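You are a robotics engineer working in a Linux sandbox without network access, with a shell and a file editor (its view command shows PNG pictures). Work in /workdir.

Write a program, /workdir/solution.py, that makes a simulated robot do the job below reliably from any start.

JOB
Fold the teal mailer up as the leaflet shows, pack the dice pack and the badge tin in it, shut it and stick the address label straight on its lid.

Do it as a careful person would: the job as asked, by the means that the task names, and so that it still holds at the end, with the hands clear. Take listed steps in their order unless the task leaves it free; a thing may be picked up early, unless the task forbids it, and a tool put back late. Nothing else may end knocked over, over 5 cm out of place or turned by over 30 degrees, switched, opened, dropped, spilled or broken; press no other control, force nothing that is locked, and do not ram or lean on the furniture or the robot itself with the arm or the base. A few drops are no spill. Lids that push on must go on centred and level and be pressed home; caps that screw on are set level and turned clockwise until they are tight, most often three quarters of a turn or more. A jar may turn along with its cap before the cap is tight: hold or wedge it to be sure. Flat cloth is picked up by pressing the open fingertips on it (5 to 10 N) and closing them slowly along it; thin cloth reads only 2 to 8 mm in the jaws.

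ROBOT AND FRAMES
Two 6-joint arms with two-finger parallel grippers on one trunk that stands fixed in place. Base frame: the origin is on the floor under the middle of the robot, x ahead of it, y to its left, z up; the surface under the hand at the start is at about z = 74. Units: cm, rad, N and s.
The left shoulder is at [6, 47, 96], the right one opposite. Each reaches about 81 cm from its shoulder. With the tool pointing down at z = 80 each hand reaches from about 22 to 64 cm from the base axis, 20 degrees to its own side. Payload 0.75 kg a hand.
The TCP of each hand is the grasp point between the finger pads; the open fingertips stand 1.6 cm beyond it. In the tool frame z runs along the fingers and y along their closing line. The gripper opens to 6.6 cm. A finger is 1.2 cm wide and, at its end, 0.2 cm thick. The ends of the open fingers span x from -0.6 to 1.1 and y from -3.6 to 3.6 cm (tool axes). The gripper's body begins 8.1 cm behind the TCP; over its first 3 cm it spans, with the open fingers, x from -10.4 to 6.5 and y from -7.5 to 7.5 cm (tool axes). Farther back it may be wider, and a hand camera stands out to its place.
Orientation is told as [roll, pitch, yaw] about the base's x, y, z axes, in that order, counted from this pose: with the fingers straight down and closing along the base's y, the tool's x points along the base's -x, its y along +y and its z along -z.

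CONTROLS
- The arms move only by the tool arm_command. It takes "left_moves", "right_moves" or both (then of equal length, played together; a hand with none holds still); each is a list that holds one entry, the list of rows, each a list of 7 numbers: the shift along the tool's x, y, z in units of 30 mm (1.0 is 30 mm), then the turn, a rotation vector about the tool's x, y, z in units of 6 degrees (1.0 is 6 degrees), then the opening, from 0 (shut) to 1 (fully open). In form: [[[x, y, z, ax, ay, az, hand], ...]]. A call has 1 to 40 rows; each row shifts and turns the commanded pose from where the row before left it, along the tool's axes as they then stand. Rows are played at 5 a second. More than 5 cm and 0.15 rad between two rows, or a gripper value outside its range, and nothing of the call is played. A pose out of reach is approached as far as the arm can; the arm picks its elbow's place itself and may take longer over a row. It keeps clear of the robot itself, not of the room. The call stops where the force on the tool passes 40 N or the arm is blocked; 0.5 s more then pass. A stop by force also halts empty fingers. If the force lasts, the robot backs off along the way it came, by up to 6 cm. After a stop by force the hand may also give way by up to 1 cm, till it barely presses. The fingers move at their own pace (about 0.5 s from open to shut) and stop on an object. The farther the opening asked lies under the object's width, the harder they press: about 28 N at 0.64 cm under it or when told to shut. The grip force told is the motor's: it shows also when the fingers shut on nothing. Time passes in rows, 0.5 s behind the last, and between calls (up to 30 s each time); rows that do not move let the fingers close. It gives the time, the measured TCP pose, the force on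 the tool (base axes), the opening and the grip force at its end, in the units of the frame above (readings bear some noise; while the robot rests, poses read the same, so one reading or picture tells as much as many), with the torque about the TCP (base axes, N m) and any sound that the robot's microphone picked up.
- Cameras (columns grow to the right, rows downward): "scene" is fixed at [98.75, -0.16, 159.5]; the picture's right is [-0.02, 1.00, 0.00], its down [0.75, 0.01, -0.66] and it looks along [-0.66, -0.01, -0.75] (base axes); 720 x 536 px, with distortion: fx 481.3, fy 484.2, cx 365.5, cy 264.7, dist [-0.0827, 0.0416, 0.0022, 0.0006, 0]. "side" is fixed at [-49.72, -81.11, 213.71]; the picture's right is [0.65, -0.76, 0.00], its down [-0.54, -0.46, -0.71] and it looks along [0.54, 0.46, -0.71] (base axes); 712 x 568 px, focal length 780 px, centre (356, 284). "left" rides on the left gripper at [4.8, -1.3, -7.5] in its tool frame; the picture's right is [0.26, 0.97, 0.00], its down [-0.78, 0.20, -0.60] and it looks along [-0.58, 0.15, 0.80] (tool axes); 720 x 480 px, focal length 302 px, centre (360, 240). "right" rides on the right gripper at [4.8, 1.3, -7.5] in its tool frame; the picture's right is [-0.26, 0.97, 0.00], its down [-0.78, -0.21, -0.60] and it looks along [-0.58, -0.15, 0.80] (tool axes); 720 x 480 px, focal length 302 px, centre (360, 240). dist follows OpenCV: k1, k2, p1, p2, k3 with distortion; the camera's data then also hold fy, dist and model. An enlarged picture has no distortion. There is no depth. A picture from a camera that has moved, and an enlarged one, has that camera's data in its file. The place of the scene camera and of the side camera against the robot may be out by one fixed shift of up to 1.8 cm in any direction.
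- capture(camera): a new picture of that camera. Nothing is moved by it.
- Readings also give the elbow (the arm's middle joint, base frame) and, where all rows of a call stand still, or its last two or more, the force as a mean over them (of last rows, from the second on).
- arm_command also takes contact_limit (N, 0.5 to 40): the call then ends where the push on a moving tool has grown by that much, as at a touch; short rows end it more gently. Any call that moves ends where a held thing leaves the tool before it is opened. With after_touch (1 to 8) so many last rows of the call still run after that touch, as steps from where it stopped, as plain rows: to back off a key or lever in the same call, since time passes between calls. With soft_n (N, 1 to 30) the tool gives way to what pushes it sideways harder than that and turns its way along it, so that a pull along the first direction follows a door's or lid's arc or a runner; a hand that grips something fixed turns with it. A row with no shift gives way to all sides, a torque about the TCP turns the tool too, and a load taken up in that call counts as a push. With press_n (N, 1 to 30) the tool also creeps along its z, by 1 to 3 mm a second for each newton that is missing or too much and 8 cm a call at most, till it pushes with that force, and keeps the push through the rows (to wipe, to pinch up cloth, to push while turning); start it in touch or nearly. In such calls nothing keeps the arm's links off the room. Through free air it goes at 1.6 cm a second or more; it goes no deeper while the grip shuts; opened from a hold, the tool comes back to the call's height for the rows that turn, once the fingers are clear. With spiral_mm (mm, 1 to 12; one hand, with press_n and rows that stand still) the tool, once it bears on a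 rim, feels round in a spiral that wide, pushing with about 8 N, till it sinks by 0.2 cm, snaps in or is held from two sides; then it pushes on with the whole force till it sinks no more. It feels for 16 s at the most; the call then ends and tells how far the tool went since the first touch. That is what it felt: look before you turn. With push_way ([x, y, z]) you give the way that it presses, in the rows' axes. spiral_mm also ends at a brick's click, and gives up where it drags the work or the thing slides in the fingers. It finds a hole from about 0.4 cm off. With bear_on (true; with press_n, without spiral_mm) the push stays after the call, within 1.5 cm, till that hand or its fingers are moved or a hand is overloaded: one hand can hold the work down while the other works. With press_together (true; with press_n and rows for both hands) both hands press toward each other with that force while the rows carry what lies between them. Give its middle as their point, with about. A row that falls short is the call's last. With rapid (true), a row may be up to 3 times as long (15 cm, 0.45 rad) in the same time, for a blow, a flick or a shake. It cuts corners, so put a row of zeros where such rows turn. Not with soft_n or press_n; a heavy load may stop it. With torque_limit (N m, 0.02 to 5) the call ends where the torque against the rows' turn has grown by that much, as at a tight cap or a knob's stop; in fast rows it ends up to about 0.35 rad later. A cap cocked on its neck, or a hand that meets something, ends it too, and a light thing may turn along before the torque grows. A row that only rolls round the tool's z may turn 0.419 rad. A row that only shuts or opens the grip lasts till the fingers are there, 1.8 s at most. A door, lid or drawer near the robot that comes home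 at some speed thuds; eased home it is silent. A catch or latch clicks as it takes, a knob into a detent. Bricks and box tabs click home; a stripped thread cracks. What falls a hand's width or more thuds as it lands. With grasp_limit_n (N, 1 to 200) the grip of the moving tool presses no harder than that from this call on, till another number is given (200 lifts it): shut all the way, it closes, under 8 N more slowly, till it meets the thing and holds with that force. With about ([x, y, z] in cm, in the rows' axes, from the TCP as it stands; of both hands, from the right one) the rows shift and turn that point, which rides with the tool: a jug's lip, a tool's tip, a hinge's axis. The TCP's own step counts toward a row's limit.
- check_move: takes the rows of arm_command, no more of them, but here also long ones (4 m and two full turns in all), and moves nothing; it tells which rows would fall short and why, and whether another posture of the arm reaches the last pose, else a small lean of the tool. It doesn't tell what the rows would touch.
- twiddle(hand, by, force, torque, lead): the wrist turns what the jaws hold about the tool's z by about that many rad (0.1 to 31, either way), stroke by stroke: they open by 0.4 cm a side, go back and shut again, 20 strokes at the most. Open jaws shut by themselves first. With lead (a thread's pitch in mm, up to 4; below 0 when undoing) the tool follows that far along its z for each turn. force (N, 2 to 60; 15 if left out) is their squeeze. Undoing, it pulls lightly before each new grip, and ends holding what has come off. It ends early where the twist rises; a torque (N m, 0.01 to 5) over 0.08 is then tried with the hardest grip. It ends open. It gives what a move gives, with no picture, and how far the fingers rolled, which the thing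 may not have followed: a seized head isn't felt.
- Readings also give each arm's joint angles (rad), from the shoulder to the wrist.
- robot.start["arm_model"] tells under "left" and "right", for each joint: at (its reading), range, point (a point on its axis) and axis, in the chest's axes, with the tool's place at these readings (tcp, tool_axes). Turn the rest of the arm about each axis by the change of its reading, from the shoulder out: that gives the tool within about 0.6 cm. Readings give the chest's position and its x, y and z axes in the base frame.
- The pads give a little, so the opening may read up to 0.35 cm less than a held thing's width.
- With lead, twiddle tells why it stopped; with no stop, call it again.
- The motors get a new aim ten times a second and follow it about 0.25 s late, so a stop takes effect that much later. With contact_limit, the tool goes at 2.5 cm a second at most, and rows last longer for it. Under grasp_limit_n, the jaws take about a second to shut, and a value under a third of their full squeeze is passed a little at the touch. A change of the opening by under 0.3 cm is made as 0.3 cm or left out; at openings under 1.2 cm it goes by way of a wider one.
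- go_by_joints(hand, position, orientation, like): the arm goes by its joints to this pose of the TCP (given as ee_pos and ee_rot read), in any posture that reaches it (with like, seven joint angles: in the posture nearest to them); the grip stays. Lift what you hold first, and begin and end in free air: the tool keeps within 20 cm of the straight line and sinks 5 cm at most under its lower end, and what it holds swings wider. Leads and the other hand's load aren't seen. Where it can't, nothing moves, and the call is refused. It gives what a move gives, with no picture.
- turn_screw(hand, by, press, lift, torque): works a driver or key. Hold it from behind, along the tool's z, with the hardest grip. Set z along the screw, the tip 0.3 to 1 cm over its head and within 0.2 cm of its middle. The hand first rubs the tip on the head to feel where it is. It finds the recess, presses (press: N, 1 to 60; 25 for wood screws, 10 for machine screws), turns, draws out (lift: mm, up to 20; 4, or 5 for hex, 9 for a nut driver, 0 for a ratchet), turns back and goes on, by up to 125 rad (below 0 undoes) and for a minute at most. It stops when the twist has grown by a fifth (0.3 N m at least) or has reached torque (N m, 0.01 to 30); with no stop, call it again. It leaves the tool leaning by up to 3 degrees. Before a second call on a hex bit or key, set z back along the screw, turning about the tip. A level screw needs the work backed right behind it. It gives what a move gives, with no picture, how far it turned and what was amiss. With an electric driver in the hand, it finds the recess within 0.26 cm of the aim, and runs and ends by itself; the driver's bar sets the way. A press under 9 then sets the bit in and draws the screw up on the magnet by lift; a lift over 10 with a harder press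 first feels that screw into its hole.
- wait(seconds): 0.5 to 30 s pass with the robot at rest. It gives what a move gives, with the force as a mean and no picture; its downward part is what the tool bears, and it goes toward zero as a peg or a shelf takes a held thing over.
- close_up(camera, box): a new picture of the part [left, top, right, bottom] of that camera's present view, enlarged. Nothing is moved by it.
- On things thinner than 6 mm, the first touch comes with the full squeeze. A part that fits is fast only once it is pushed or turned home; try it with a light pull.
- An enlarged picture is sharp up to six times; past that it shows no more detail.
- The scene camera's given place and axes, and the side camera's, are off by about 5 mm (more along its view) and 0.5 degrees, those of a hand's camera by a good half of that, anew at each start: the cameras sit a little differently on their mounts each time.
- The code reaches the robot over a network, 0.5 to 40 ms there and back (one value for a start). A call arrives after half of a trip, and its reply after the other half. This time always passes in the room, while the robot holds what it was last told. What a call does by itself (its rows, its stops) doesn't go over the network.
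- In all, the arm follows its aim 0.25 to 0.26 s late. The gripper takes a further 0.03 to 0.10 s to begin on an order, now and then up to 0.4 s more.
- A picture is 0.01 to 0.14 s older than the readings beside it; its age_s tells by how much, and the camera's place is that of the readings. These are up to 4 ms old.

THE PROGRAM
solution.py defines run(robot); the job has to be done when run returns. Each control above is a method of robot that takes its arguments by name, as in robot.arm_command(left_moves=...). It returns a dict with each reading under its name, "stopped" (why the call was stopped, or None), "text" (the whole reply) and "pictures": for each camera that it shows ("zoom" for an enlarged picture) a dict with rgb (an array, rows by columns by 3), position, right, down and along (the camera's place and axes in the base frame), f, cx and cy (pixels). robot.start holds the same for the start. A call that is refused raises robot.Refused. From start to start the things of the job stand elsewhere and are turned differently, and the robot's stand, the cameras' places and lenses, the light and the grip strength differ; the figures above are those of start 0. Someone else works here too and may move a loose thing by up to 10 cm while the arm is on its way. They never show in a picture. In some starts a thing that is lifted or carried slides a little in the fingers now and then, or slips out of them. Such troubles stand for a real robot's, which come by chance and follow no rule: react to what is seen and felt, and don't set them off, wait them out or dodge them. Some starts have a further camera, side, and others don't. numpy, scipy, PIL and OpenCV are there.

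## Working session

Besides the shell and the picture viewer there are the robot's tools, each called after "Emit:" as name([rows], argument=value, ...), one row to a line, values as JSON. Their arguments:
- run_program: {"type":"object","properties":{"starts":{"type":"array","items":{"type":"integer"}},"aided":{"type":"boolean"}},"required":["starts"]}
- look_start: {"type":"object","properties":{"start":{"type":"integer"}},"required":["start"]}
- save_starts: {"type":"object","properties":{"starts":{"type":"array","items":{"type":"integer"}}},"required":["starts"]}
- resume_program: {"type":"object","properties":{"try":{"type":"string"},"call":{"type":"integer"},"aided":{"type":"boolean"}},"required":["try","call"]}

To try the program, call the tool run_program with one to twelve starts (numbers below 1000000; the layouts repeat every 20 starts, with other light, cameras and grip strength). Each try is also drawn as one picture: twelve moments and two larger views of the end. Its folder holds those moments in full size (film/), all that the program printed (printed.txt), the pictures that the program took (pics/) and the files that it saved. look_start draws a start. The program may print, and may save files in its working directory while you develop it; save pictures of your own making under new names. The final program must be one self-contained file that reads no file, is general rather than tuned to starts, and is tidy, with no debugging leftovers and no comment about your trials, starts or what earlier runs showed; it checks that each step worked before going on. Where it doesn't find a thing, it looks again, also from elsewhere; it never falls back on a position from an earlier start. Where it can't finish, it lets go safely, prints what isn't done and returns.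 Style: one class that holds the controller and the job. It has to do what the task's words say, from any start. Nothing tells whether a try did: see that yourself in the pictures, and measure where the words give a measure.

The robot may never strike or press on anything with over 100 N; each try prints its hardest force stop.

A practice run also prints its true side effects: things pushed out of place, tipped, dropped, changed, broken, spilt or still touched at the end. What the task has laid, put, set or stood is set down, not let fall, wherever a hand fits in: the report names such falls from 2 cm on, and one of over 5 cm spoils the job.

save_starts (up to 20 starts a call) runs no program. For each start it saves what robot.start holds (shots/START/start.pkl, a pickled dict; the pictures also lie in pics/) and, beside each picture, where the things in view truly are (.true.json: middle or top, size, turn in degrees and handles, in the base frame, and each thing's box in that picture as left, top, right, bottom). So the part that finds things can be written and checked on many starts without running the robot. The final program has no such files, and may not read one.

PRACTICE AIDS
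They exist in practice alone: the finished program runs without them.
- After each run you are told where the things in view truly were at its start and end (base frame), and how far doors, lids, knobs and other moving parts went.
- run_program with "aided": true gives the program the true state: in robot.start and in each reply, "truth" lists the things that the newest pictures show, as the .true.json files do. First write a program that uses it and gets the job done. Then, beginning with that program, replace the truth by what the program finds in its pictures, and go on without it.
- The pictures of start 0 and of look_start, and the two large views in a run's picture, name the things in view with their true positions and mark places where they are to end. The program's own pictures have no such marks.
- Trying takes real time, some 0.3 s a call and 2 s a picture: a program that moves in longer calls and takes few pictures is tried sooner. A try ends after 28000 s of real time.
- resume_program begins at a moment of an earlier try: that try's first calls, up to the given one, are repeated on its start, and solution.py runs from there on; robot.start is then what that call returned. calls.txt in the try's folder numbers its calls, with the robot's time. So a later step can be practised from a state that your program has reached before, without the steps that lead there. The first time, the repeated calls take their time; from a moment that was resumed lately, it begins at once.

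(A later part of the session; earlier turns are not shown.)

Emit:
resume_program(try="098_start63", call=90, aided=true)

```text
start 63: the program ran to its end; ended at 262 s after 19 calls; force stops 0; side effects: none; picture: runs/101_start63/film.png
truly, at the start (base frame, cm): teal mailer middle [28.5, 1.1, 74.1], turned -72.0 degrees; dice pack middle [57.3, 46.5, 74.9], turned -69.0 degrees; teal mailer inside top [28.9, 1.2, 74.3], turned -72.0 degrees; badge tin middle [42.8, 43.5, 74.8], turned -7.0 degrees; address label middle [38.6, -39.0, 81.5], turned -59.0 degrees; teal mailer left lid wing middle [41.0, 16.1, 74.1], turned to 0.0 degrees (shut 90.0, open 0.0); teal mailer left back ear middle [32.8, 14.5, 74.1], turned to 0.0 degrees (shut 90.0, open 0.0); teal mailer right outer wall middle [32.4, -10.6, 74.1], turned to -0.0 degrees (shut 90.0, open 0.0); teal mailer front wall middle [20.6, -1.5, 74.1], turned to 0.0 degrees (shut 90.0, open 0.0); teal mailer right front ear middle [24.3, -12.3, 74.1], turned to -0.0 degrees (shut 90.0, open 0.0); teal mailer right wall top middle [33.4, -13.7, 74.1], turned to 0.0 degrees (shut 90.0, open 0.0); teal mailer left inner wall middle [22.6, 19.0, 74.1], turned to 0.0 degrees (shut 90.0, open 0.0); teal mailer back wall middle [36.5, 3.7, 74.1], turned to -0.0 degrees (shut 90.0, open 0.0); teal mailer right back ear middle [39.9, -7.1, 74.1], turned to 0.0 degrees (shut 90.0, open 0.0); teal mailer left wall top middle [23.6, 15.9, 74.1], turned to 0.0 degrees (shut 90.0, open 0.0); teal mailer right inner wall middle [34.4, -16.8, 74.1], turned to 0.0 degrees (shut 90.0, open 0.0)
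truly, at the end (base frame, cm): teal mailer middle [34.4, 2.0, 74.2], turned -89.0 degrees; dice pack middle [57.3, 46.5, 74.9], turned -69.0 degrees; teal mailer inside top [34.8, 2.0, 74.3], turned -89.0 degrees; badge tin middle [42.8, 43.5, 74.8], turned -7.0 degrees; address label middle [38.6, -39.0, 81.5], turned -59.0 degrees; teal mailer left lid wing middle [38.7, 12.4, 85.3], turned to 2.7 degrees (shut 90.0, open 0.0); teal mailer right lid wing middle [39.1, -8.3, 85.3], turned to 0.4 degrees (shut 90.0, open 0.0); teal mailer tuck flap middle [38.3, 2.1, 93.1], turned to 0.1 degrees (shut 90.0, open 0.0); teal mailer left inner wall middle [34.1, 20.8, 74.2], turned to 0.7 degrees (shut 90.0, open 0.0); label feeder middle [42.8, -36.5, 77.7], turned -59.0 degrees; teal mailer left wall top middle [34.1, 17.6, 74.2], turned to -0.3 degrees (shut 90.0, open 0.0); teal mailer right inner wall middle [34.7, -16.8, 74.1], turned to 0.3 degrees (shut 90.0, open 0.0); teal mailer left back ear middle [40.8, 13.0, 77.1], turned to -35.7 degrees (shut 90.0, open 0.0); teal mailer left outer wall middle [34.2, 14.3, 74.2], turned to 0.2 degrees (shut 90.0, open 0.0); teal mailer lid middle [39.0, 2.1, 85.3], turned to 0.5 degrees (shut 90.0, open 0.0); teal mailer right wall top middle [34.7, -13.6, 74.2], turned to -0.3 degrees (shut 90.0, open 0.0)
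truly, parts that move: teal mailer left lid wing turns from 90 (shut) to 0 (open) degrees: 0 at the start, 0 to 2.7 on the way, 2.7 at the end; teal mailer left back ear turns from 90 (shut) to 0 (open) degrees: 0 at the start, -74.4 to 0.1 on the way, -35.7 at the end; teal mailer right outer wall turns from 90 (shut) to 0 (open) degrees: -0 at the start, -0.1 to -0 on the way, 0 at the end; teal mailer front wall turns from 90 (shut) to 0 (open) degrees: 0 at the start, 0 to 1.1 on the way, 1 at the end; teal mailer right front ear turns from 90 (shut) to 0 (open) degrees: -0 at the start, -0 to 0.1 on the way, 0.1 at the end; teal mailer right wall top turns from 90 (shut) to 0 (open) degrees: 0 at the start, -0.6 to 0 on the way, -0.3 at the end; teal mailer left inner wall turns from 90 (shut) to 0 (open) degrees: 0 at the start, 0 to 0.8 on the way, 0.7 at the end; teal mailer back wall turns from 90 (shut) to 0 (open) degrees: -0 at the start, -0 to 161.6 on the way, 94.1 at the end
```

```bash
cd /workdir && dev/mk 3 3 098_start55 s125
```

```text
098_start55 call 125
```

Emit:
resume_program(try="098_start55", call=125, aided=true)

```text
start 55: the program ran to its end; ended at 330 s after 20 calls; force stops 0; side effects: none; picture: runs/102_start55/film.png
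truly, at the start (base frame, cm): teal mailer middle [31.8, -5.1, 74.1], turned -112.0 degrees; dice pack middle [36.4, 32.5, 74.9], turned 113.0 degrees; teal mailer inside top [32.1, -5.2, 74.3], turned -112.0 degrees; badge tin middle [55.5, 29.0, 74.8], turned 66.0 degrees; address label middle [41.0, -41.6, 81.5], turned -119.0 degrees; teal mailer left inner wall middle [38.9, 12.3, 74.1], turned to 0.0 degrees (shut 90.0, open 0.0); teal mailer left wall top middle [37.7, 9.4, 74.1], turned to 0.0 degrees (shut 90.0, open 0.0); teal mailer left outer wall middle [36.4, 6.3, 74.1], turned to -0.0 degrees (shut 90.0, open 0.0); teal mailer left front ear middle [28.5, 8.6, 74.1], turned to -0.0 degrees (shut 90.0, open 0.0); teal mailer left back ear middle [43.7, 2.3, 74.1], turned to 0.0 degrees (shut 90.0, open 0.0); teal mailer right outer wall middle [27.1, -16.5, 74.1], turned to -0.0 degrees (shut 90.0, open 0.0); teal mailer right front ear middle [19.9, -12.5, 74.1], turned to -0.0 degrees (shut 90.0, open 0.0); teal mailer front wall middle [24.1, -1.9, 74.1], turned to 0.0 degrees (shut 90.0, open 0.0); teal mailer right wall top middle [25.9, -19.5, 74.1], turned to 0.0 degrees (shut 90.0, open 0.0); teal mailer left lid wing middle [51.0, -1.8, 74.1], turned to 0.0 degrees (shut 90.0, open 0.0); teal mailer right back ear middle [35.1, -18.7, 74.1], turned to 0.0 degrees (shut 90.0, open 0.0)
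truly, at the end (base frame, cm): teal mailer middle [34.0, 2.0, 74.2], turned -91.0 degrees; dice pack middle [36.4, 32.5, 74.9], turned 113.0 degrees; teal mailer inside top [34.4, 2.0, 74.3], turned -91.0 degrees; badge tin middle [44.9, 36.2, 74.8], turned 63.0 degrees; address label middle [41.0, -41.6, 81.5], turned -119.0 degrees; teal mailer left lid wing middle [38.2, 12.3, 85.3], turned to 3.1 degrees (shut 90.0, open 0.0); teal mailer right lid wing middle [38.0, -8.4, 85.3], turned to 0.4 degrees (shut 90.0, open 0.0); teal mailer tuck flap middle [37.2, 1.9, 93.0], turned to 0.1 degrees (shut 90.0, open 0.0); teal mailer left inner wall middle [34.2, 20.8, 74.2], turned to 0.4 degrees (shut 90.0, open 0.0); teal mailer left wall top middle [34.2, 17.6, 74.2], turned to -0.4 degrees (shut 90.0, open 0.0); teal mailer right inner wall middle [33.8, -16.8, 74.1], turned to 0.3 degrees (shut 90.0, open 0.0); teal mailer left back ear middle [40.7, 12.8, 77.1], turned to -37.8 degrees (shut 90.0, open 0.0); teal mailer left outer wall middle [34.1, 14.3, 74.2], turned to 0.0 degrees (shut 90.0, open 0.0); teal mailer lid middle [38.2, 1.9, 85.2], turned to 1.3 degrees (shut 90.0, open 0.0); teal mailer right wall top middle [33.8, -13.6, 74.2], turned to -0.3 degrees (shut 90.0, open 0.0); teal mailer left front ear middle [25.9, 13.4, 74.2], turned to 0.2 degrees (shut 90.0, open 0.0)
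truly, parts that move: teal mailer left inner wall turns from 90 (shut) to 0 (open) degrees: 0 at the start, 0 to 0.4 on the way, 0.4 at the end; teal mailer left wall top turns from 90 (shut) to 0 (open) degrees: 0 at the start, -0.4 to 0.5 on the way, -0.4 at the end; teal mailer left outer wall turns from 90 (shut) to 0 (open) degrees: -0 at the start, -0.1 to 0.5 on the way, 0 at the end; teal mailer left front ear turns from 90 (shut) to 0 (open) degrees: -0 at the start, -0 to 0.2 on the way, 0.2 at the end; teal mailer left back ear turns from 90 (shut) to 0 (open) degrees: 0 at the start, -76 to 0.1 on the way, -37.8 at the end; teal mailer right outer wall turns from 90 (shut) to 0 (open) degrees: -0 at the start, -4.9 to 0.5 on the way, 0 at the end; teal mailer right front ear turns from 90 (shut) to 0 (open) degrees: -0 at the start, -0 to 0.2 on the way, 0.2 at the end; teal mailer front wall turns from 90 (shut) to 0 (open) degrees: 0 at the start, 0 to 2.1 on the way, 1 at the end
```

```bash
cd /workdir; dev/l 098_start58 8 9 | cut -c1-260 | head -60
```

```text
/workdir/runs/098_start58
== 8 folding the right ears @232 t=608 cpu=65
237 fold_ears_in [0 0.2 0.7] 246 95 8 | lfe 90/90 rbe -43/-37
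248 fold_ears [0 0.1 0.1] 261 96 7 | rfe 95/91 rbe 91/88
== 9 raising the right wall @248 t=652 cpu=71
255 pry_side [-0.1 0.1 0.3] 265 97 7 | row -2/-0
262 pry_side [-0.2 0.0 0.2] 256 96 7 | row -2/-1
269 pry_side [-0.2 0.1 0.4] 257 95 8 | row -2/-1
276 pry_side [-0.2 0.1 0.2] 260 96 6 | row -2/-1
283 pry_side [-0.1 0.1 0.2] 260 95 7 | row -2/-1
290 pry_side [0 0.1 0.3] 258 95 8 | row -2/-2
PRINT Not done: raising the right wall locking the right wall packing folding the wings shut
END 296 t 740.5
```

```bash
cd /workdir && cat src/a_base.py
```

```text
"""Folds the teal mailer, packs the dice pack and the badge tin, shuts it and labels its lid.

The work is laid out in the mailer's frame: X along the front wall to the robot's right, Y toward the lid,
Z up from the table (cm, degrees, N). The hand cameras first calibrate both arms on the flat blank; from then
on a hinged model of the blank is fitted to their pictures to follow the mailer and to check every fold.
"""
import re
from contextlib import suppress

import cv2
import numpy as np
from scipy.ndimage import map_coordinates
from scipy.optimize import least_squares
from scipy.spatial.transform import Rotation

LEFT, RIGHT = -1, 1
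HANDS = {LEFT: 'left', RIGHT: 'right'}
UP = np.array([0, 0, 1.])
DOWN = np.diag([-1., 1, -1])
TABLE = 74.
SQUARE = -np.pi / 2

SHOULDERS = {side: np.array([6., -47 * side, 96]) for side in HANDS}
UPPER_ARM, FOREARM, ELBOW_OFFSET = np.hypot(30, 6), 30., np.arctan2(6, 30)
FLANGE = np.array([[0, 0, 1.], [0, 1, 0], [-1, 0, 0]])
Q_LOW = np.array([-3., -1.78, .52, -3, -1.8, -3])
Q_HIGH = np.array([3., 1.18, 3.07, 3, 2.16, 3])
STIFFNESS = np.array([43, 265, 227, 10, 37, 10.])
SAG = np.array([0, .0028, .0016, .013, 0, 0])
FRICTION = np.array([.0023, .0025, .001, .0033, .0033, .002])
LOAD_FRICTION = np.array([0, .00145, .0017, 0, 0, 0])
TIP, SPAN = np.array([.31, 0, 1.6]), 6.6
HAND_CORNERS = np.array([(x, y * side, z) for side in HANDS for x, y, z in
                         ((-10.4, 2.3, -8.1), (6.5, 2.8, -7.4), (0, 7.7, -8.1), (-2.4, 5.6, -5.1), (2.3, 5.6, -5.1))])
FINGER_CORNERS = np.array([(x, y, z) for xs, ys, z in (((-.18, .8), (0, .3), 1.6), ((-2.4, 2.3), (0, 2.3), -5.1))
                           for x in xs for y in ys])
FINGER_HUE = np.array([1.02, 1, .91])
PLATFORM, LEAFLET = (18, 83.3), np.array([63, -8, 91.])
FOCAL, CENTRE = 302.1, np.array([359.5, 239.5])

# Calibration of one arm: six joint offsets, a shift of its base, a shift and a turn of its camera.
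CAL_MEAN = np.r_[np.radians([1, 0, 0, -3.5, 1, 0]), np.zeros(9)]
CAL_SPREAD = np.r_[np.radians([1.5, .7, .7, 3, 1.2, 2]), [.5] * 3, [.25] * 3, [.006] * 3]


def vec(*values):
    return np.array(values, float)


def unit(v):
    return np.asarray(v, float) / np.linalg.norm(v)


def turn(rotvec):
    return cv2.Rodrigues(np.asarray(rotvec, float))[0]


def turn_vector(R):
    return Rotation.from_matrix(R).as_rotvec()


def rx(degrees):
    return turn([np.radians(degrees), 0, 0])


def ry(degrees):
    return turn([0, np.radians(degrees), 0])


def rz(degrees):
    return turn([0, 0, np.radians(degrees)])


def lean(side, inward, back=0, roll=0):
    """Tool axes: the tip leans inward and toward the lid; at roll 0 the jaws close along X."""
    return ry(side * inward) @ rx(back) @ rz(90 - side * roll) @ DOWN


def tilt(side, by, azimuth, roll=0):
    """Tool axes: the tip leans by an angle toward an azimuth counted from inward toward the lid."""
    a = np.radians(azimuth)
    return turn(np.radians(by) * vec(np.sin(a), side * np.cos(a), 0)) @ rz(90 - side * roll) @ DOWN


def lower(R):
    """Which finger's tip is the lower one."""
    return -np.sign(R[2, 1])


def fingertip(opening, finger):
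    return TIP + [0, finger * (opening * SPAN / 2 + .1), 0]


def key(at=None, R=None, jaw=None, rows=1, push=None, finger=None):
    """A waypoint of a fingertip (finger 0: midway between both); what is left out stays as it is."""
    given = dict(at=at, R=R, jaw=jaw, rows=rows, push=push, finger=finger)
    return {name: np.array(value, float) if name == 'at' else value for name, value in given.items() if value is not None}


def arm_chain(side, q):
    """TCP, tool axes, and the joints' axes and places in the base frame."""
    shoulder = SHOULDERS[side]
    waist = turn([0, 0, side * q[0]])
    upper = waist @ turn([0, q[1], 0])
    fore = upper @ turn([0, q[2] - np.pi / 2, 0])
    rolled = fore @ turn([side * q[3], 0, 0])
    hand = rolled @ turn([0, q[4], 0])
    elbow = shoulder + upper @ [6, 0, 30]
    wrist = elbow + fore[:, 0] * FOREARM
    axes = np.array([side * UP, waist[:, 1], waist[:, 1], side * fore[:, 0], rolled[:, 1], side * hand[:, 0]])
    places = np.array([shoulder, shoulder, elbow, wrist, wrist, wrist])
    return wrist + hand[:, 0] * 20, hand @ turn([side * q[5], 0, 0]) @ FLANGE, axes, places


def arm_joints(side, tcp, R):
    """Joint angles for a TCP pose; beyond its reach the arm is stretched toward it."""
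    w = tcp - 20 * R[:, 2] - SHOULDERS[side]
    cosine = np.clip((w @ w - UPPER_ARM ** 2 - FOREARM ** 2) / (2 * UPPER_ARM * FOREARM), -1, 1)
    heading, bend = np.arctan2(w[1], w[0]), np.arccos(cosine)
    rise = np.arctan2(np.hypot(w[0], w[1]), w[2]) - np.arctan2(FOREARM * np.sin(bend), UPPER_ARM + FOREARM * cosine)
    M = (turn([0, 0, heading]) @ turn([0, rise + bend - np.pi / 2, 0])).T @ R @ FLANGE.T
    return vec(side * heading, rise - ELBOW_OFFSET, bend + ELBOW_OFFSET, side * np.arctan2(M[1, 0], -M[2, 0]),
               np.arccos(np.clip(M[0, 0], -1, 1)), side * np.arctan2(M[0, 1], M[0, 2]))


def gravity_torque(side, q):
    tcp, R, axes, places = arm_chain(side, q)
    masses = [((places[1] + places[2]) / 2, .8, 2), ((places[2] + places[3]) / 2, .9, 3),
              (tcp - R[:, 2] * 11 - R[:, 0] * 2.5, .9, 6)]
    return sum((np.cross(axes, at - places) @ -UP) * .098 * kg * (np.arange(6) < joints) for at, kg, joints in masses)


def blank_panels():
    """The flat blank: name -> (parent, point on the crease, crease axis, outline counter-clockwise)."""
    def mirrored(half):
        return half + [(-x, y) for x, y in half[::-1]]

    def flipped(half):
        return [(x, -y) for x, y in half[::-1]]

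    panels = {
        'base': (None, None, None, mirrored([(9.33, -5.4), (9.33, 5.4)])),
        'front': ('base', (0, -5.4), (-1, 0, 0), mirrored([(.5, -10.4), (1, -11.28), (9, -11.28), (9, -5.4)])),
        'back': ('base', (0, 5.4), (1, 0, 0), mirrored([(9, 5.4), (9, 11.29)])),
        'lid': ('back', (0, 11.29), (1, 0, 0), mirrored([(8.22, 11.29), (8.22, 21.73)])),
        'tuck': ('lid', (0, 21.73), (1, 0, 0), mirrored([(7.67, 21.73), (7.67, 25), (7.4, 26), (6.67, 26.73), (5.67, 27)]))}
    ear = [(9, 5.74), (13.45, 5.74), (13.9, 6.1), (13.9, 9.5), (11.3, 10.95), (9, 11.05)]
    tabbed = [(21.57, 1.9), (21.92, 2), (21.92, 3.75), (21.57, 3.85), (21.57, 4.8), (15.92, 5.06)]
    wing = [(8.22, 11.4), (9.32, 11.87), (10.44, 12.56), (11.9, 14.11), (13.14, 16.02), (13.14, 19.3), (8.22, 21.06)]
    for side, hand in HANDS.items():
        for name, parent, crease, outline in (
                ('front ear', 'front', 9, flipped(ear)), ('back ear', 'back', 9, ear), ('wing', 'lid', 8.22, wing),
                ('outer wall', 'base', 9.33, [(9.33, -5.51), (15.23, -5.51), (15.23, 5.51), (9.33, 5.51)]),
                ('wall top', hand + ' outer wall', 15.23, [(15.23, -5.08), (15.92, -5.08), (15.92, 5.08), (15.23, 5.08)]),
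                ('inner wall', hand + ' wall top', 15.92, flipped(tabbed) + tabbed)):
            panels[f'{hand} {name}'] = (parent, (side * crease, 0), (0, -side, 0), [(side * x, y) for x, y in outline][::side])
    return panels


PANELS = blank_panels()
NAMES = list(PANELS)
CARD = .3


def panel_frames(folds):
    """Turn and shift of every panel from its place in the flat blank, for crease angles by name."""
    turns, shifts = [np.eye(3)], [np.zeros(3)]
    for name in NAMES[1:]:
        parent, point, axis, _ = PANELS[name]
        R, t = turns[NAMES.index(parent)], shifts[NAMES.index(parent)]
        Q, p = turn(np.radians(folds.get(name, 0)) * vec(*axis)), vec(*point, CARD / 2)
        turns.append(R @ Q)
        shifts.append(t + R @ (p - Q @ p))
    return np.array(turns), np.array(shifts)


def on_panel(folds, name, x, y, z=CARD / 2):
    """Where a point of the flat blank lies under the given folds, and how its panel is turned."""
    turns, shifts = panel_frames(folds)
    i = NAMES.index(name)
    return shifts[i] + turns[i] @ [x, y, z], turns[i]


def blank_chart():
    """A picture of the flat blank, 20 px per cm, that holds each panel's number and -1 beside the card."""
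    chart = np.full((1200, 1200), -1, np.int32)
    for i, name in enumerate(NAMES):
        cv2.fillPoly(chart, [np.round((np.array(PANELS[name][3]) + 30) * 20).astype(np.int32)], i)
    return chart


CHART = blank_chart()


def panel_at(points):
    cell = np.clip(np.round((points[..., :2] + 30) * 20), 0, 1199).astype(int)
    return CHART[cell[..., 1], cell[..., 0]]


def rim_points(outline, gap):
    """Points along a counter-clockwise outline, and the outward normals there."""
    points, normals = [], []
    for a, b in zip(np.array(outline, float), np.roll(outline, -1, 0)):
        count = int(np.linalg.norm(b - a) / gap)
        for u in (np.arange(count) + .5) / max(count, 1):
            points.append([*(a + (b - a) * u), 0])
            normals.append(unit([b[1] - a[1], a[0] - b[0], 0]))
    return np.array(points), np.array(normals)


def blank_rims():
    rims = [rim_points(PANELS[name][3], .5) for name in NAMES]
    points, normals = (np.vstack(part) for part in zip(*rims))
    panel = np.concatenate([np.full(len(rim[0]), i) for i, rim in enumerate(rims)])
    return points, normals, panel, panel_at(points + normals * .1) < 0


RIM, RIM_NORMAL, RIM_PANEL, RIM_CUT = blank_rims()


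def finger_rims():
    """Points on the outline of the open fingers as a hand camera sees them, and the outline's direction."""
    points, directions = [], []
    for finger in (1, -1):
        a, b, c = vec(-.176, 3.338, 1.588), vec(.803, 3.338, 1.588), vec(.803, 3.612, 1.588)
        for start, end, steps in ((a, b, np.linspace(.2, .8, 8)), (a + [-1.05, .282, -3], a, np.linspace(0, .9, 10)),
                                  (c, c + [.538, .975, -2.5], np.linspace(.12, 1, 10))):
            points += [(start + (end - start) * u) * [1, finger, 1] for u in steps]
            directions += [unit(end - start) * [finger, 1, finger]] * len(steps)
    return np.array(points), np.array(directions)


FINGER_RIM, FINGER_WAY = finger_rims()
GRID = np.mgrid[8:720:16, 8:480:16].reshape(2, -1).T.astype(float)


def project(points, eye, axes):
    """Pixels and depths of points for a hand camera."""
    d = (points - eye) @ axes
    depth = np.maximum(d[..., 2], .5)
    return d[..., :2] / depth[..., None] * FOCAL + CENTRE, depth


def rays(pixels, axes):
    return np.c_[(pixels - CENTRE) / FOCAL, np.ones(len(pixels))] @ axes.T


def across(pixels, ahead):
    """Unit normals of the picture lines from pixels to ahead."""
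    t = ahead - pixels
    return np.c_[-t[:, 1], t[:, 0]] / (np.linalg.norm(t, axis=1)[:, None] + 1e-9)


def sample(image, pixels, outside=0.):
    return map_coordinates(image, [pixels[..., 1], pixels[..., 0]], order=1, cval=outside)


def find_edges(image, pixels, normals, reach, hidden):
    """Looks along each normal, reach pixels either way, for the best fall in the image: its place and size."""
    step = np.maximum(reach / 16, .4)[:, None]
    offsets, half = step * np.arange(-16, 17), np.maximum(step, 1.2)

    def along(image, offsets, outside=0.):
        return sample(image, pixels[:, None] + normals[:, None] * offsets[..., None], outside)

    fall = np.clip(along(image, offsets - half) - along(image, offsets + half), 0, None)
    fall *= (along(hidden, offsets, 1.) < .1) & (np.abs(offsets) <= np.maximum(reach, 2.5)[:, None])
    best = (fall * (1 - .02 * np.abs(np.arange(-16, 17)))).argmax(1)
    weight = fall * (np.abs(offsets - offsets[np.arange(len(best)), best, None]) <= 1.7 * half)
    shift = (weight * offsets).sum(1) / (weight.sum(1) + 1e-9)
    return pixels + normals * shift[:, None], fall.max(1)


def box_frame(pose):
    return vec(pose[0], pose[1], TABLE), turn([0, 0, pose[2]])


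def soften(residuals, scale):
    """Residuals whose squares grow only slowly past the scale, so that stray edges count for little."""
    return np.sign(residuals) * scale * np.sqrt(np.log1p((residuals / scale) ** 2))


def prism(outline, low, high):
    return np.array([(x, y, z) for x, y in outline for z in (low, high)], float)


def oblong(length, width):
    return [(x * length / 2, y * width / 2) for x in (-1, 1) for y in (-1, 1)]


DICE, TIN, LABEL, HELD_LABEL = 'dice pack', 'badge tin', 'address label', 'held label'
FEEDER_TOP, LID_TOP = 7.5, 6.1
SHAPES = {DICE: prism(oblong(5.4, 3.7), 0, 1.8),
          TIN: prism([(2.35 * np.cos(a), 2.35 * np.sin(a)) for a in np.arange(20) * np.pi / 10], .7, 1.7),
          LABEL: prism(oblong(8, 7), 0, 0),
          HELD_LABEL: np.array([(4, -3.5, .2), (4, 3.5, -.5), (0, 3.5, -1.3), (-3.75, 3.4, -2.7), (-3.9, -3.45, -1.4)])}
TURNS = {DICE: (0, 90), TIN: (0,), LABEL: (0, 90), HELD_LABEL: (0, 90, 180, 270)}


def colour_masks(image, name):
    """Where a picture has a thing's colour, from loose to strict."""
    red, green, blue = image.transpose(2, 0, 1)
    if name == DICE:
        return [(np.minimum(red, blue) - green) / (image.max(2) + 25) > level for level in (.04, .09)]
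    if name == TIN:
        return [(np.minimum(red, 1.25 * green) - blue) / (red + 25) > level for level in (.45, .52, .6)]
    return [blue > level for level in (90, 120, 150, 180, 205, 230)]


# Places on the table for the stages of the work, and the hand poses (tip, tilt, azimuth, roll) for calibrating.
FOR_LID, FOR_BACK, FOR_FRONT, FOR_REST = (32, 2), (35, 2), (42, 1), (37.2, 2.5)
FOR_SIDE = {LEFT: (38.5, 1), RIGHT: (38.5, 9)}
FIRST_LOOKS = (((13, 4, 17), 15, 30, 0), ((12, -2, 9), 10, 0, -60), ((13, 8, 10), 10, 60, 60),
               ((15, 4, 13), 35, 80, -10), ((12, 8, 13), 30, -50, -90))
SECOND_LOOKS = (((15, -5, 15), 40, 5, 0), ((14, 10, 8), 25, 0, 20), ((17, 14, 9), 50, -5, -30), ((12, 12, 14), 25, 10, 100))
LOW_OUTLOOK, HIGH_OUTLOOK = ((15, -7, 16), 40), ((19, -4, 22), 58)
SEARCH = {LEFT: ((42, 36), (55, 32), (30, 32), (55, 45), (36, 48), (33, 20), (54, 20)),
          RIGHT: ((46, -42), (35, -38), (56, -38), (36, -55), (52, -54))}
SPARE_SPOTS = ((36, 36), (46, 36), (56, 35), (63, 33), (25, 30))
DISC = np.array([(x, y, 0) for x in np.arange(-5, 5.1, .2) for y in np.arange(-5, 5.1, .2) if np.hypot(x, y) < 5])

# The fingertip that curls an inner wall down (x, z, lean, lean back, opening, push): at first, and once it has been bent.
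CURL = ((14.5, 10, 20, 16, 1, 0, 0), (11, 9.8, 20, 16, 1, .5, 0), (8, 9, 18, 20, 1, .8, -.3), (6, 7.5, 16, 23, 1, .5, -.8),
        (4.8, 5.8, 14, 25, 1, 0, -1.5), (4.6, 3.8, 12, 26, .95, -.7, -2), (5.3, 2.2, 8, 26, .78, -1.5, -1.5),
        (6.5, 1.5, 3, 26, .55, -1, 0))
CURL_AGAIN = ((14, 8.5, 48, 0, 1, 0, 0), (9.5, 8.5, 48, 0, 1, .5, 0), (7, 8, 46, 5, .72, 1, 0), (5.8, 6.4, 25, 18, .68, .5, -1),
              (5.2, 3.8, 12, 25, .78, -.5, -2)) + CURL[-2:]
LABEL_SPOT = vec(1.8, -.3, LID_TOP)
LABEL_CORNER = vec(2.9, -2.6, 0)


def beside(side, x, z):
    """A point in the plane in which the side walls are worked, x out from the middle."""
    return vec(side * x, -1, z)


def inward(side, x, z):
    return vec(-side * x, 0, z)


def on_side(side, angle, r):
    """A point r from the crease along a side wall that stands at an angle."""
    return beside(side, 9.33 + r * np.cos(np.radians(angle)), CARD / 2 + r * np.sin(np.radians(angle)))


def on_wall(end, x, angle, r):
    """A point r from the crease along the front (end -1) or back wall (end 1), and the way that folds it on."""
    cosine, sine = np.cos(np.radians(angle)), np.sin(np.radians(angle))
    return vec(x, end * (5.4 + r * cosine), CARD / 2 + r * sine), vec(0, -end * sine, cosine)


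def tuck_grip(side, lid, tuck):
    """Fingertip and tool axes of a hand pinching the tuck flap from beyond its edge."""
    at, _ = on_panel({'back': 90, 'lid': lid, 'tuck': tuck}, 'tuck', side * 2.5, 23.85)
    return at, rx(lid + tuck) @ (lean(RIGHT, 20, 0, 90) if side == RIGHT else lean(LEFT, 12, 0, -90))


def flap_grip(folds, name, x, y, yaw):
    """Fingertip and tool axes of the left hand pinching a flap by its faces."""
    at, Q = on_panel(folds, name, x, y)
    return at, Q @ rz(yaw) @ np.array([[0, 0, 1.], [1, 0, 0], [0, 1, 0]])
```

```bash
cd /workdir && cat dev/hook.py; dev/rd 098_start58 248 270 R | cut -c1-200; PEEK=pry,2,right dev/mk 9 9 098_start58
```

```text
# ---- development wrapper (never in the final build)
import base64, copy, pickle, time, traceback, inspect
LOG = open('log.txt', 'w')
def log(*a):
    LOG.write(' '.join(str(np.round(x, 1).tolist()) if isinstance(x, (np.ndarray, float, list)) else str(x) for x in a).replace(',', '').replace('-0.0', '0') + '\n'); LOG.flush()
print = lambda *a: log('PRINT', *[str(x)[:90] for x in a])
def short(n): return ''.join(w[0] for w in {'front': 'front wall', 'back': 'back wall', 'tuck': 'tuck flap'}.get(n, n.replace(' wing', ' lid wing')).split())
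AB = {short(n): n for n in NAMES[1:]}
KEEP = ('balance', 'labelled', 'outlook', 'locked', 'box', 'folds', 'places', 'clicked', 'cal', 'sense', 'finger', 'sent', 'aim', 'push', 'jaw', 'gauge', 'T', 'TF', 'shown')
class Dev(MailerPacker):
    n = 0; gauge = None; fmax = 0
    def __init__(s, robot):
        s.T = {}; s.TF = {}; s.shown = {}; s.rec = []; s.marks = {}; s.pics = 0; s.t0 = time.process_time()
        super().__init__(robot)
        if STATE:
            s.__dict__.update(pickle.loads(base64.b64decode(STATE))); s.sightings = [1, 2]
    def state(s): return copy.deepcopy({k: getattr(s, k) for k in KEEP} | {'n': s.n})
    def where(s): return '<'.join([f.function for f in inspect.stack(0) if f.function not in ('call', 'play', 'move', 'go', '<lambda>', 'insist', 'send', '<module>', 'where', 'wrapped', 'run')][:3])
    def call(s, name, **a):
        r = super().call(name, **a); s.n += 1
        for t in r.get('truth', []):
            s.T[t['name']] = t
            if 'now' in t: s.TF[AB.get(''.join(w[0] for w in t['name'][12:].split()), t['name'])] = t['now']
        if 'click' in r['text']: log(s.n, 'CLICK', s.where())
        elif 'heard' in r['text']: log(s.n, [l for l in r['text'].split('\n') if 'heard' in l], s.where())
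        if r['stopped']: log(s.n, 'STOP', r['stopped'][11:75], s.where())
        s.rec.append(dict(n=s.n, name=name, where=s.where(), t=s.reading['clock'], w=[s.width(k) for k in HANDS], F=[s.reading[h + '_ft_force'] for h in HANDS.values()], tip=[s.tip(k) for k in HANDS], goal=[s.goal(k)[0] for k in HANDS]))
        return r
    def play(s, steps):
        names = {f.function for f in inspect.stack(0)}
        if not PEEK or PEEK[0] not in names or names & {'swing', 'leave', 'press_strip', 'pin', 'steady'}: return super().play(steps)
        n = PEEK[1]
        for i in range(0, max(map(len, steps.values())), n):
            part = {k: p[i:i + n] for k, p in steps.items() if p[i:i + n]}; old = dict(s.TF); super().play(part); m = s.n
            for cam in PEEK[2:]: s.call('capture', camera=cam)
            log(m, *[x for k in part for x in ('LR'[k > 0], s.tip(k), s.tip(k) - s.goal(k)[0], '%.2f' % s.width(k), vec(*s.reading[HANDS[k] + '_ft_force']).round().astype(int))], *['%s=%.0f' % (short(k), v) for k, v in s.TF.items() if abs(v - old.get(k, 0)) > 1.5], s.label_truth())
    def label_truth(s, always=0):
        t, b = s.T.get(LABEL), s.true_box()
        if not always and 'label' not in PEEK[0] or t is None: return ''
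        o, B = box_frame(b); return vec(*(B.T @ (t['centre'] - o) - LABEL_SPOT), (t['yaw'] - np.degrees(b[2]) + 90) % 180 - 90)
    def true_box(s):
        m = s.T.get('teal mailer')
        return None if m is None else vec(*m['centre'][:2], np.radians(m['yaw']))
    def look(s, side):
        v = super().look(side)
        s.rec[-1].update(locked=set(s.locked), side=side, q=v['q'], cal=copy.deepcopy(s.cal), box=s.box.copy(), folds=dict(s.folds), TF=dict(s.TF), T=copy.deepcopy({k: t for k, t in s.T.items() if 'now' not in t}), gauge=s.gauge)
        return v
    def fit_arms(s, sightings):
        g = super().fit_arms(sightings); b = s.true_box()
        if b is not None: s.gauge = s.box - b
        log(s.n, 'cal agree %.2f' % g, 'edges', [int(v['edges'][4].sum()) for v in sightings[-1][1]], 'box', s.box * [1, 1, 57.3], 'gauge', None if b is None else s.gauge * [1, 1, 57.3])
        if VERBOSE:
            for k in HANDS: log('   ', np.degrees(s.cal[k][:6]), s.cal[k][6:12] * 10, np.degrees(s.cal[k][12:]))
        return g
    def fit_card(s, views, *a):
        r = super().fit_card(views, *a); s.quality = (int(r[2].sum()), int(100 * r[2].sum() / max(1, len(r[2]))), int(100 * s.outline_error(views, r[0], r[1]))); return r
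    def survey(s, scan=None):
        try: super().survey(scan)
        finally:
            s.marks['s%d' % s.n] = s.state()
            s.rec[-1].update(scan=scan, after=(s.box.copy(), dict(s.folds))); b = s.true_box()
            out = []
            for k, v in s.folds.items():
                t = s.TF.get(k, np.nan if b is None else 0); old = s.shown.get(k, (0, 0))
                if k in (scan or {}) or abs(v - old[0]) > 5 or abs(t - old[1]) > 5: out.append('%s %.0f/%.0f' % (short(k), v, t)); s.shown[k] = (v, t)
            log(s.n, s.rec[-3]['where'].split('<')[-1][:12] if len(s.rec) > 2 else '', s.box * [1, 1, 57.3] if b is None or s.gauge is None else (s.box - b - s.gauge) * [1, 1, 57.3], *s.quality, '|', *out)
    def find_thing(s, view, name, floor):
        met, p = super().find_thing(view, name, floor); t = s.T.get(name); s.rec[-1].update(thing=name, floor=floor)
        e = '' if p is None else p * [1, 1, 57.3] if t is None or s.gauge is None else vec(*(p[:2] - t['centre'][:2] - s.gauge[:2]), 0 if name == TIN else (np.degrees(p[2]) - t['yaw'] + 90) % 180 - 90)
        log(s.n, ' ', name.split()[-1], 'met %.2f' % met, e); return met, p
    def see_label(s, *a):
        m, Q = super().see_label(*a); log(s.n, 'label off', (m - LABEL_SPOT)[:2], float(np.degrees(Q[1, 0])), 'true', s.label_truth(1)); return m, Q
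    def clutter(s, spot):
        c = super().clutter(spot); log(s.n, 'clutter', spot, '%.3f' % c); return c
    def stages(s):
        def wrap(i, name, f):
            def wrapped():
                s.marks[i] = s.state(); log(f'== {i} {name} @{s.n} t={s.reading["clock"]:.0f} cpu={time.process_time() - s.t0:.0f}')
                f()
            return name, wrapped
        return [wrap(i, *st) for i, st in enumerate(super().stages())][FIRST:LAST + 1]
    def withdraw(s):
        s.marks.setdefault('w%d' % s.n, s.state()); s.marks.setdefault(LAST + 1, s.state()); super().withdraw()
def run(robot):
    d = Dev(robot)
    try: d.run()
    except Exception: log('EXC', traceback.format_exc()[-700:])
    finally:
        log('END', d.n, 't', d.reading['clock']); pickle.dump(dict(rec=d.rec, marks=d.marks), open('rec.pkl', 'wb'))
249 swing 659 | R w4.59 F -9 -7 1 @ 23.2 -0.1 7.4 e 0.1 -0.1 0.4
250 pry 661 | R w4.69 F -10 -15 4 @ 21.8 -0.3 0.2 e 0.1 -0.3 0.1
251 pry 662 | R w4.65 F 1 -4 9 @ 21.8 -0.5 -0.2 e 0.1 -0.5 -0.2
252 pry 666 | R w4.59 F 1 1 5 @ 23.1 -0.2 5.4 e 0.0 -0.2 0.4
253 swing 668 | R w6.60 F 9 10 -3 @ 14.9 -7.7 16.3 e 0.2 -0.1 0.3
256 swing 671 | R w4.59 F -9 -8 0 @ 23.3 -0.1 7.3 e 0.2 -0.1 0.3
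257 pry 673 | R w4.59 F -7 -7 4 @ 20.6 -1.1 0.4 e -1.0 -1.1 0.3
258 pry 674 | R w4.55 F -5 -6 8 @ 20.7 -1.1 0.1 e -0.9 -1.1 0.1
259 pry 678 | R w4.59 F 2 2 4 @ 23.3 -0.1 5.4 e 0.2 -0.1 0.4
260 swing 680 | R w6.60 F 10 10 -4 @ 14.9 -7.8 16.2 e 0.1 -0.2 0.2
263 swing 683 | R w4.59 F -10 -7 2 @ 23.3 -0.0 7.3 e 0.2 -0.0 0.3
264 pry 685 | R w4.59 F -9 -9 4 @ 20.7 -1.1 0.3 e -1.0 -1.1 0.3
265 pry 686 | R w4.55 F -6 -5 7 @ 20.7 -1.2 0.0 e -1.0 -1.2 0.0
266 pry 690 | R w4.59 F 2 1 5 @ 23.1 -0.2 5.3 e 0.0 -0.2 0.3
267 swing 692 | R w6.60 F 10 9 -4 @ 14.9 -7.6 16.1 e 0.2 -0.1 0.1
270 swing 695 | R w4.59 F -10 -7 2 @ 23.3 -0.2 7.2 e 0.2 -0.2 0.2
098_start58 call 248
```

Emit:
resume_program(try="098_start58", call=248, aided=true)

```text
start 58: the program ran to its end; ended at 726 s after 54 calls; force stops 0; side effects: none; picture: runs/103_start58/film.png
truly, at the start (base frame, cm): teal mailer middle [31.9, -10.8, 74.1], turned -100.0 degrees; dice pack middle [51.4, 22.6, 74.9], turned 133.0 degrees; teal mailer inside top [32.3, -10.9, 74.3], turned -100.0 degrees; badge tin middle [57.1, 33.7, 74.8], turned -117.0 degrees; address label middle [44.9, -55.4, 81.5], turned -116.0 degrees; teal mailer left inner wall middle [35.3, 7.7, 74.1], turned to 0.0 degrees (shut 90.0, open 0.0); teal mailer left wall top middle [34.8, 4.5, 74.1], turned to 0.0 degrees (shut 90.0, open 0.0); teal mailer left outer wall middle [34.2, 1.3, 74.1], turned to -0.0 degrees (shut 90.0, open 0.0); teal mailer left front ear middle [25.9, 1.9, 74.1], turned to -0.0 degrees (shut 90.0, open 0.0); teal mailer left back ear middle [42.1, -1.1, 74.1], turned to 0.0 degrees (shut 90.0, open 0.0); teal mailer left lid wing middle [50.1, -3.6, 74.1], turned to 0.0 degrees (shut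 90.0, open 0.0); teal mailer front wall middle [23.8, -9.3, 74.1], turned to 0.0 degrees (shut 90.0, open 0.0); teal mailer right back ear middle [38.0, -23.5, 74.1], turned to 0.0 degrees (shut 90.0, open 0.0); teal mailer back wall middle [40.2, -12.3, 74.1], turned to -0.0 degrees (shut 90.0, open 0.0); teal mailer right outer wall middle [29.7, -22.9, 74.1], turned to -0.0 degrees (shut 90.0, open 0.0); teal mailer right wall top middle [29.1, -26.1, 74.1], turned to 0.0 degrees (shut 90.0, open 0.0)
truly, at the end (base frame, cm): teal mailer middle [37.3, 2.3, 74.1], turned -91.0 degrees; dice pack middle [25.0, 29.9, 74.9], turned 43.0 degrees; teal mailer inside top [37.7, 2.3, 74.3], turned -91.0 degrees; badge tin middle [57.1, 33.7, 74.8], turned -117.0 degrees; address label middle [44.9, -55.4, 81.5], turned -116.0 degrees; teal mailer left lid wing middle [43.0, 12.6, 85.3], turned to 2.0 degrees (shut 90.0, open 0.0); teal mailer right inner wall middle [37.1, -11.3, 82.1], turned to 9.4 degrees (shut 90.0, open 0.0); teal mailer left wall top middle [37.5, 11.4, 80.0], turned to 93.0 degrees (shut 90.0, open 0.0); teal mailer right lid wing middle [42.8, -8.1, 85.3], turned to 0.2 degrees (shut 90.0, open 0.0); teal mailer right wall top middle [37.1, -11.0, 78.9], turned to 29.9 degrees (shut 90.0, open 0.0); teal mailer tuck flap middle [43.1, 2.2, 93.1], turned to 0.1 degrees (shut 90.0, open 0.0); teal mailer left front ear middle [34.4, 11.4, 77.0], turned to 89.5 degrees (shut 90.0, open 0.0); teal mailer left outer wall middle [37.5, 11.7, 77.1], turned to 89.5 degrees (shut 90.0, open 0.0); teal mailer left inner wall middle [37.5, 11.0, 77.1], turned to 86.2 degrees (shut 90.0, open 0.0); teal mailer left back ear middle [40.5, 11.3, 77.0],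 turned to 89.5 degrees (shut 90.0, open 0.0); teal mailer lid middle [42.9, 2.2, 85.3], turned to 0.1 degrees (shut 90.0, open 0.0)
truly, parts that move: teal mailer left inner wall turns from 90 (shut) to 0 (open) degrees: 0 at the start, -1.9 to 109.3 on the way, 86.2 at the end; teal mailer left wall top turns from 90 (shut) to 0 (open) degrees: 0 at the start, -0.6 to 95 on the way, 93 at the end; teal mailer left outer wall turns from 90 (shut) to 0 (open) degrees: -0 at the start, -0.1 to 90.4 on the way, 89.5 at the end; teal mailer left front ear turns from 90 (shut) to 0 (open) degrees: -0 at the start, -68.7 to 158.4 on the way, 89.5 at the end; teal mailer left back ear turns from 90 (shut) to 0 (open) degrees: 0 at the start, -75.5 to 152.1 on the way, 89.5 at the end; teal mailer left lid wing turns from 90 (shut) to 0 (open) degrees: 0 at the start, -5.7 to 38.1 on the way, 2 at the end; teal mailer front wall turns from 90 (shut) to 0 (open) degrees: 0 at the start, 0 to 159.9 on the way, 89.2 at the end; teal mailer right back ear turns from 90 (shut) to 0 (open) degrees: 0 at the start, -75.5 to 155.7 on the way, 88.5 at the end
```

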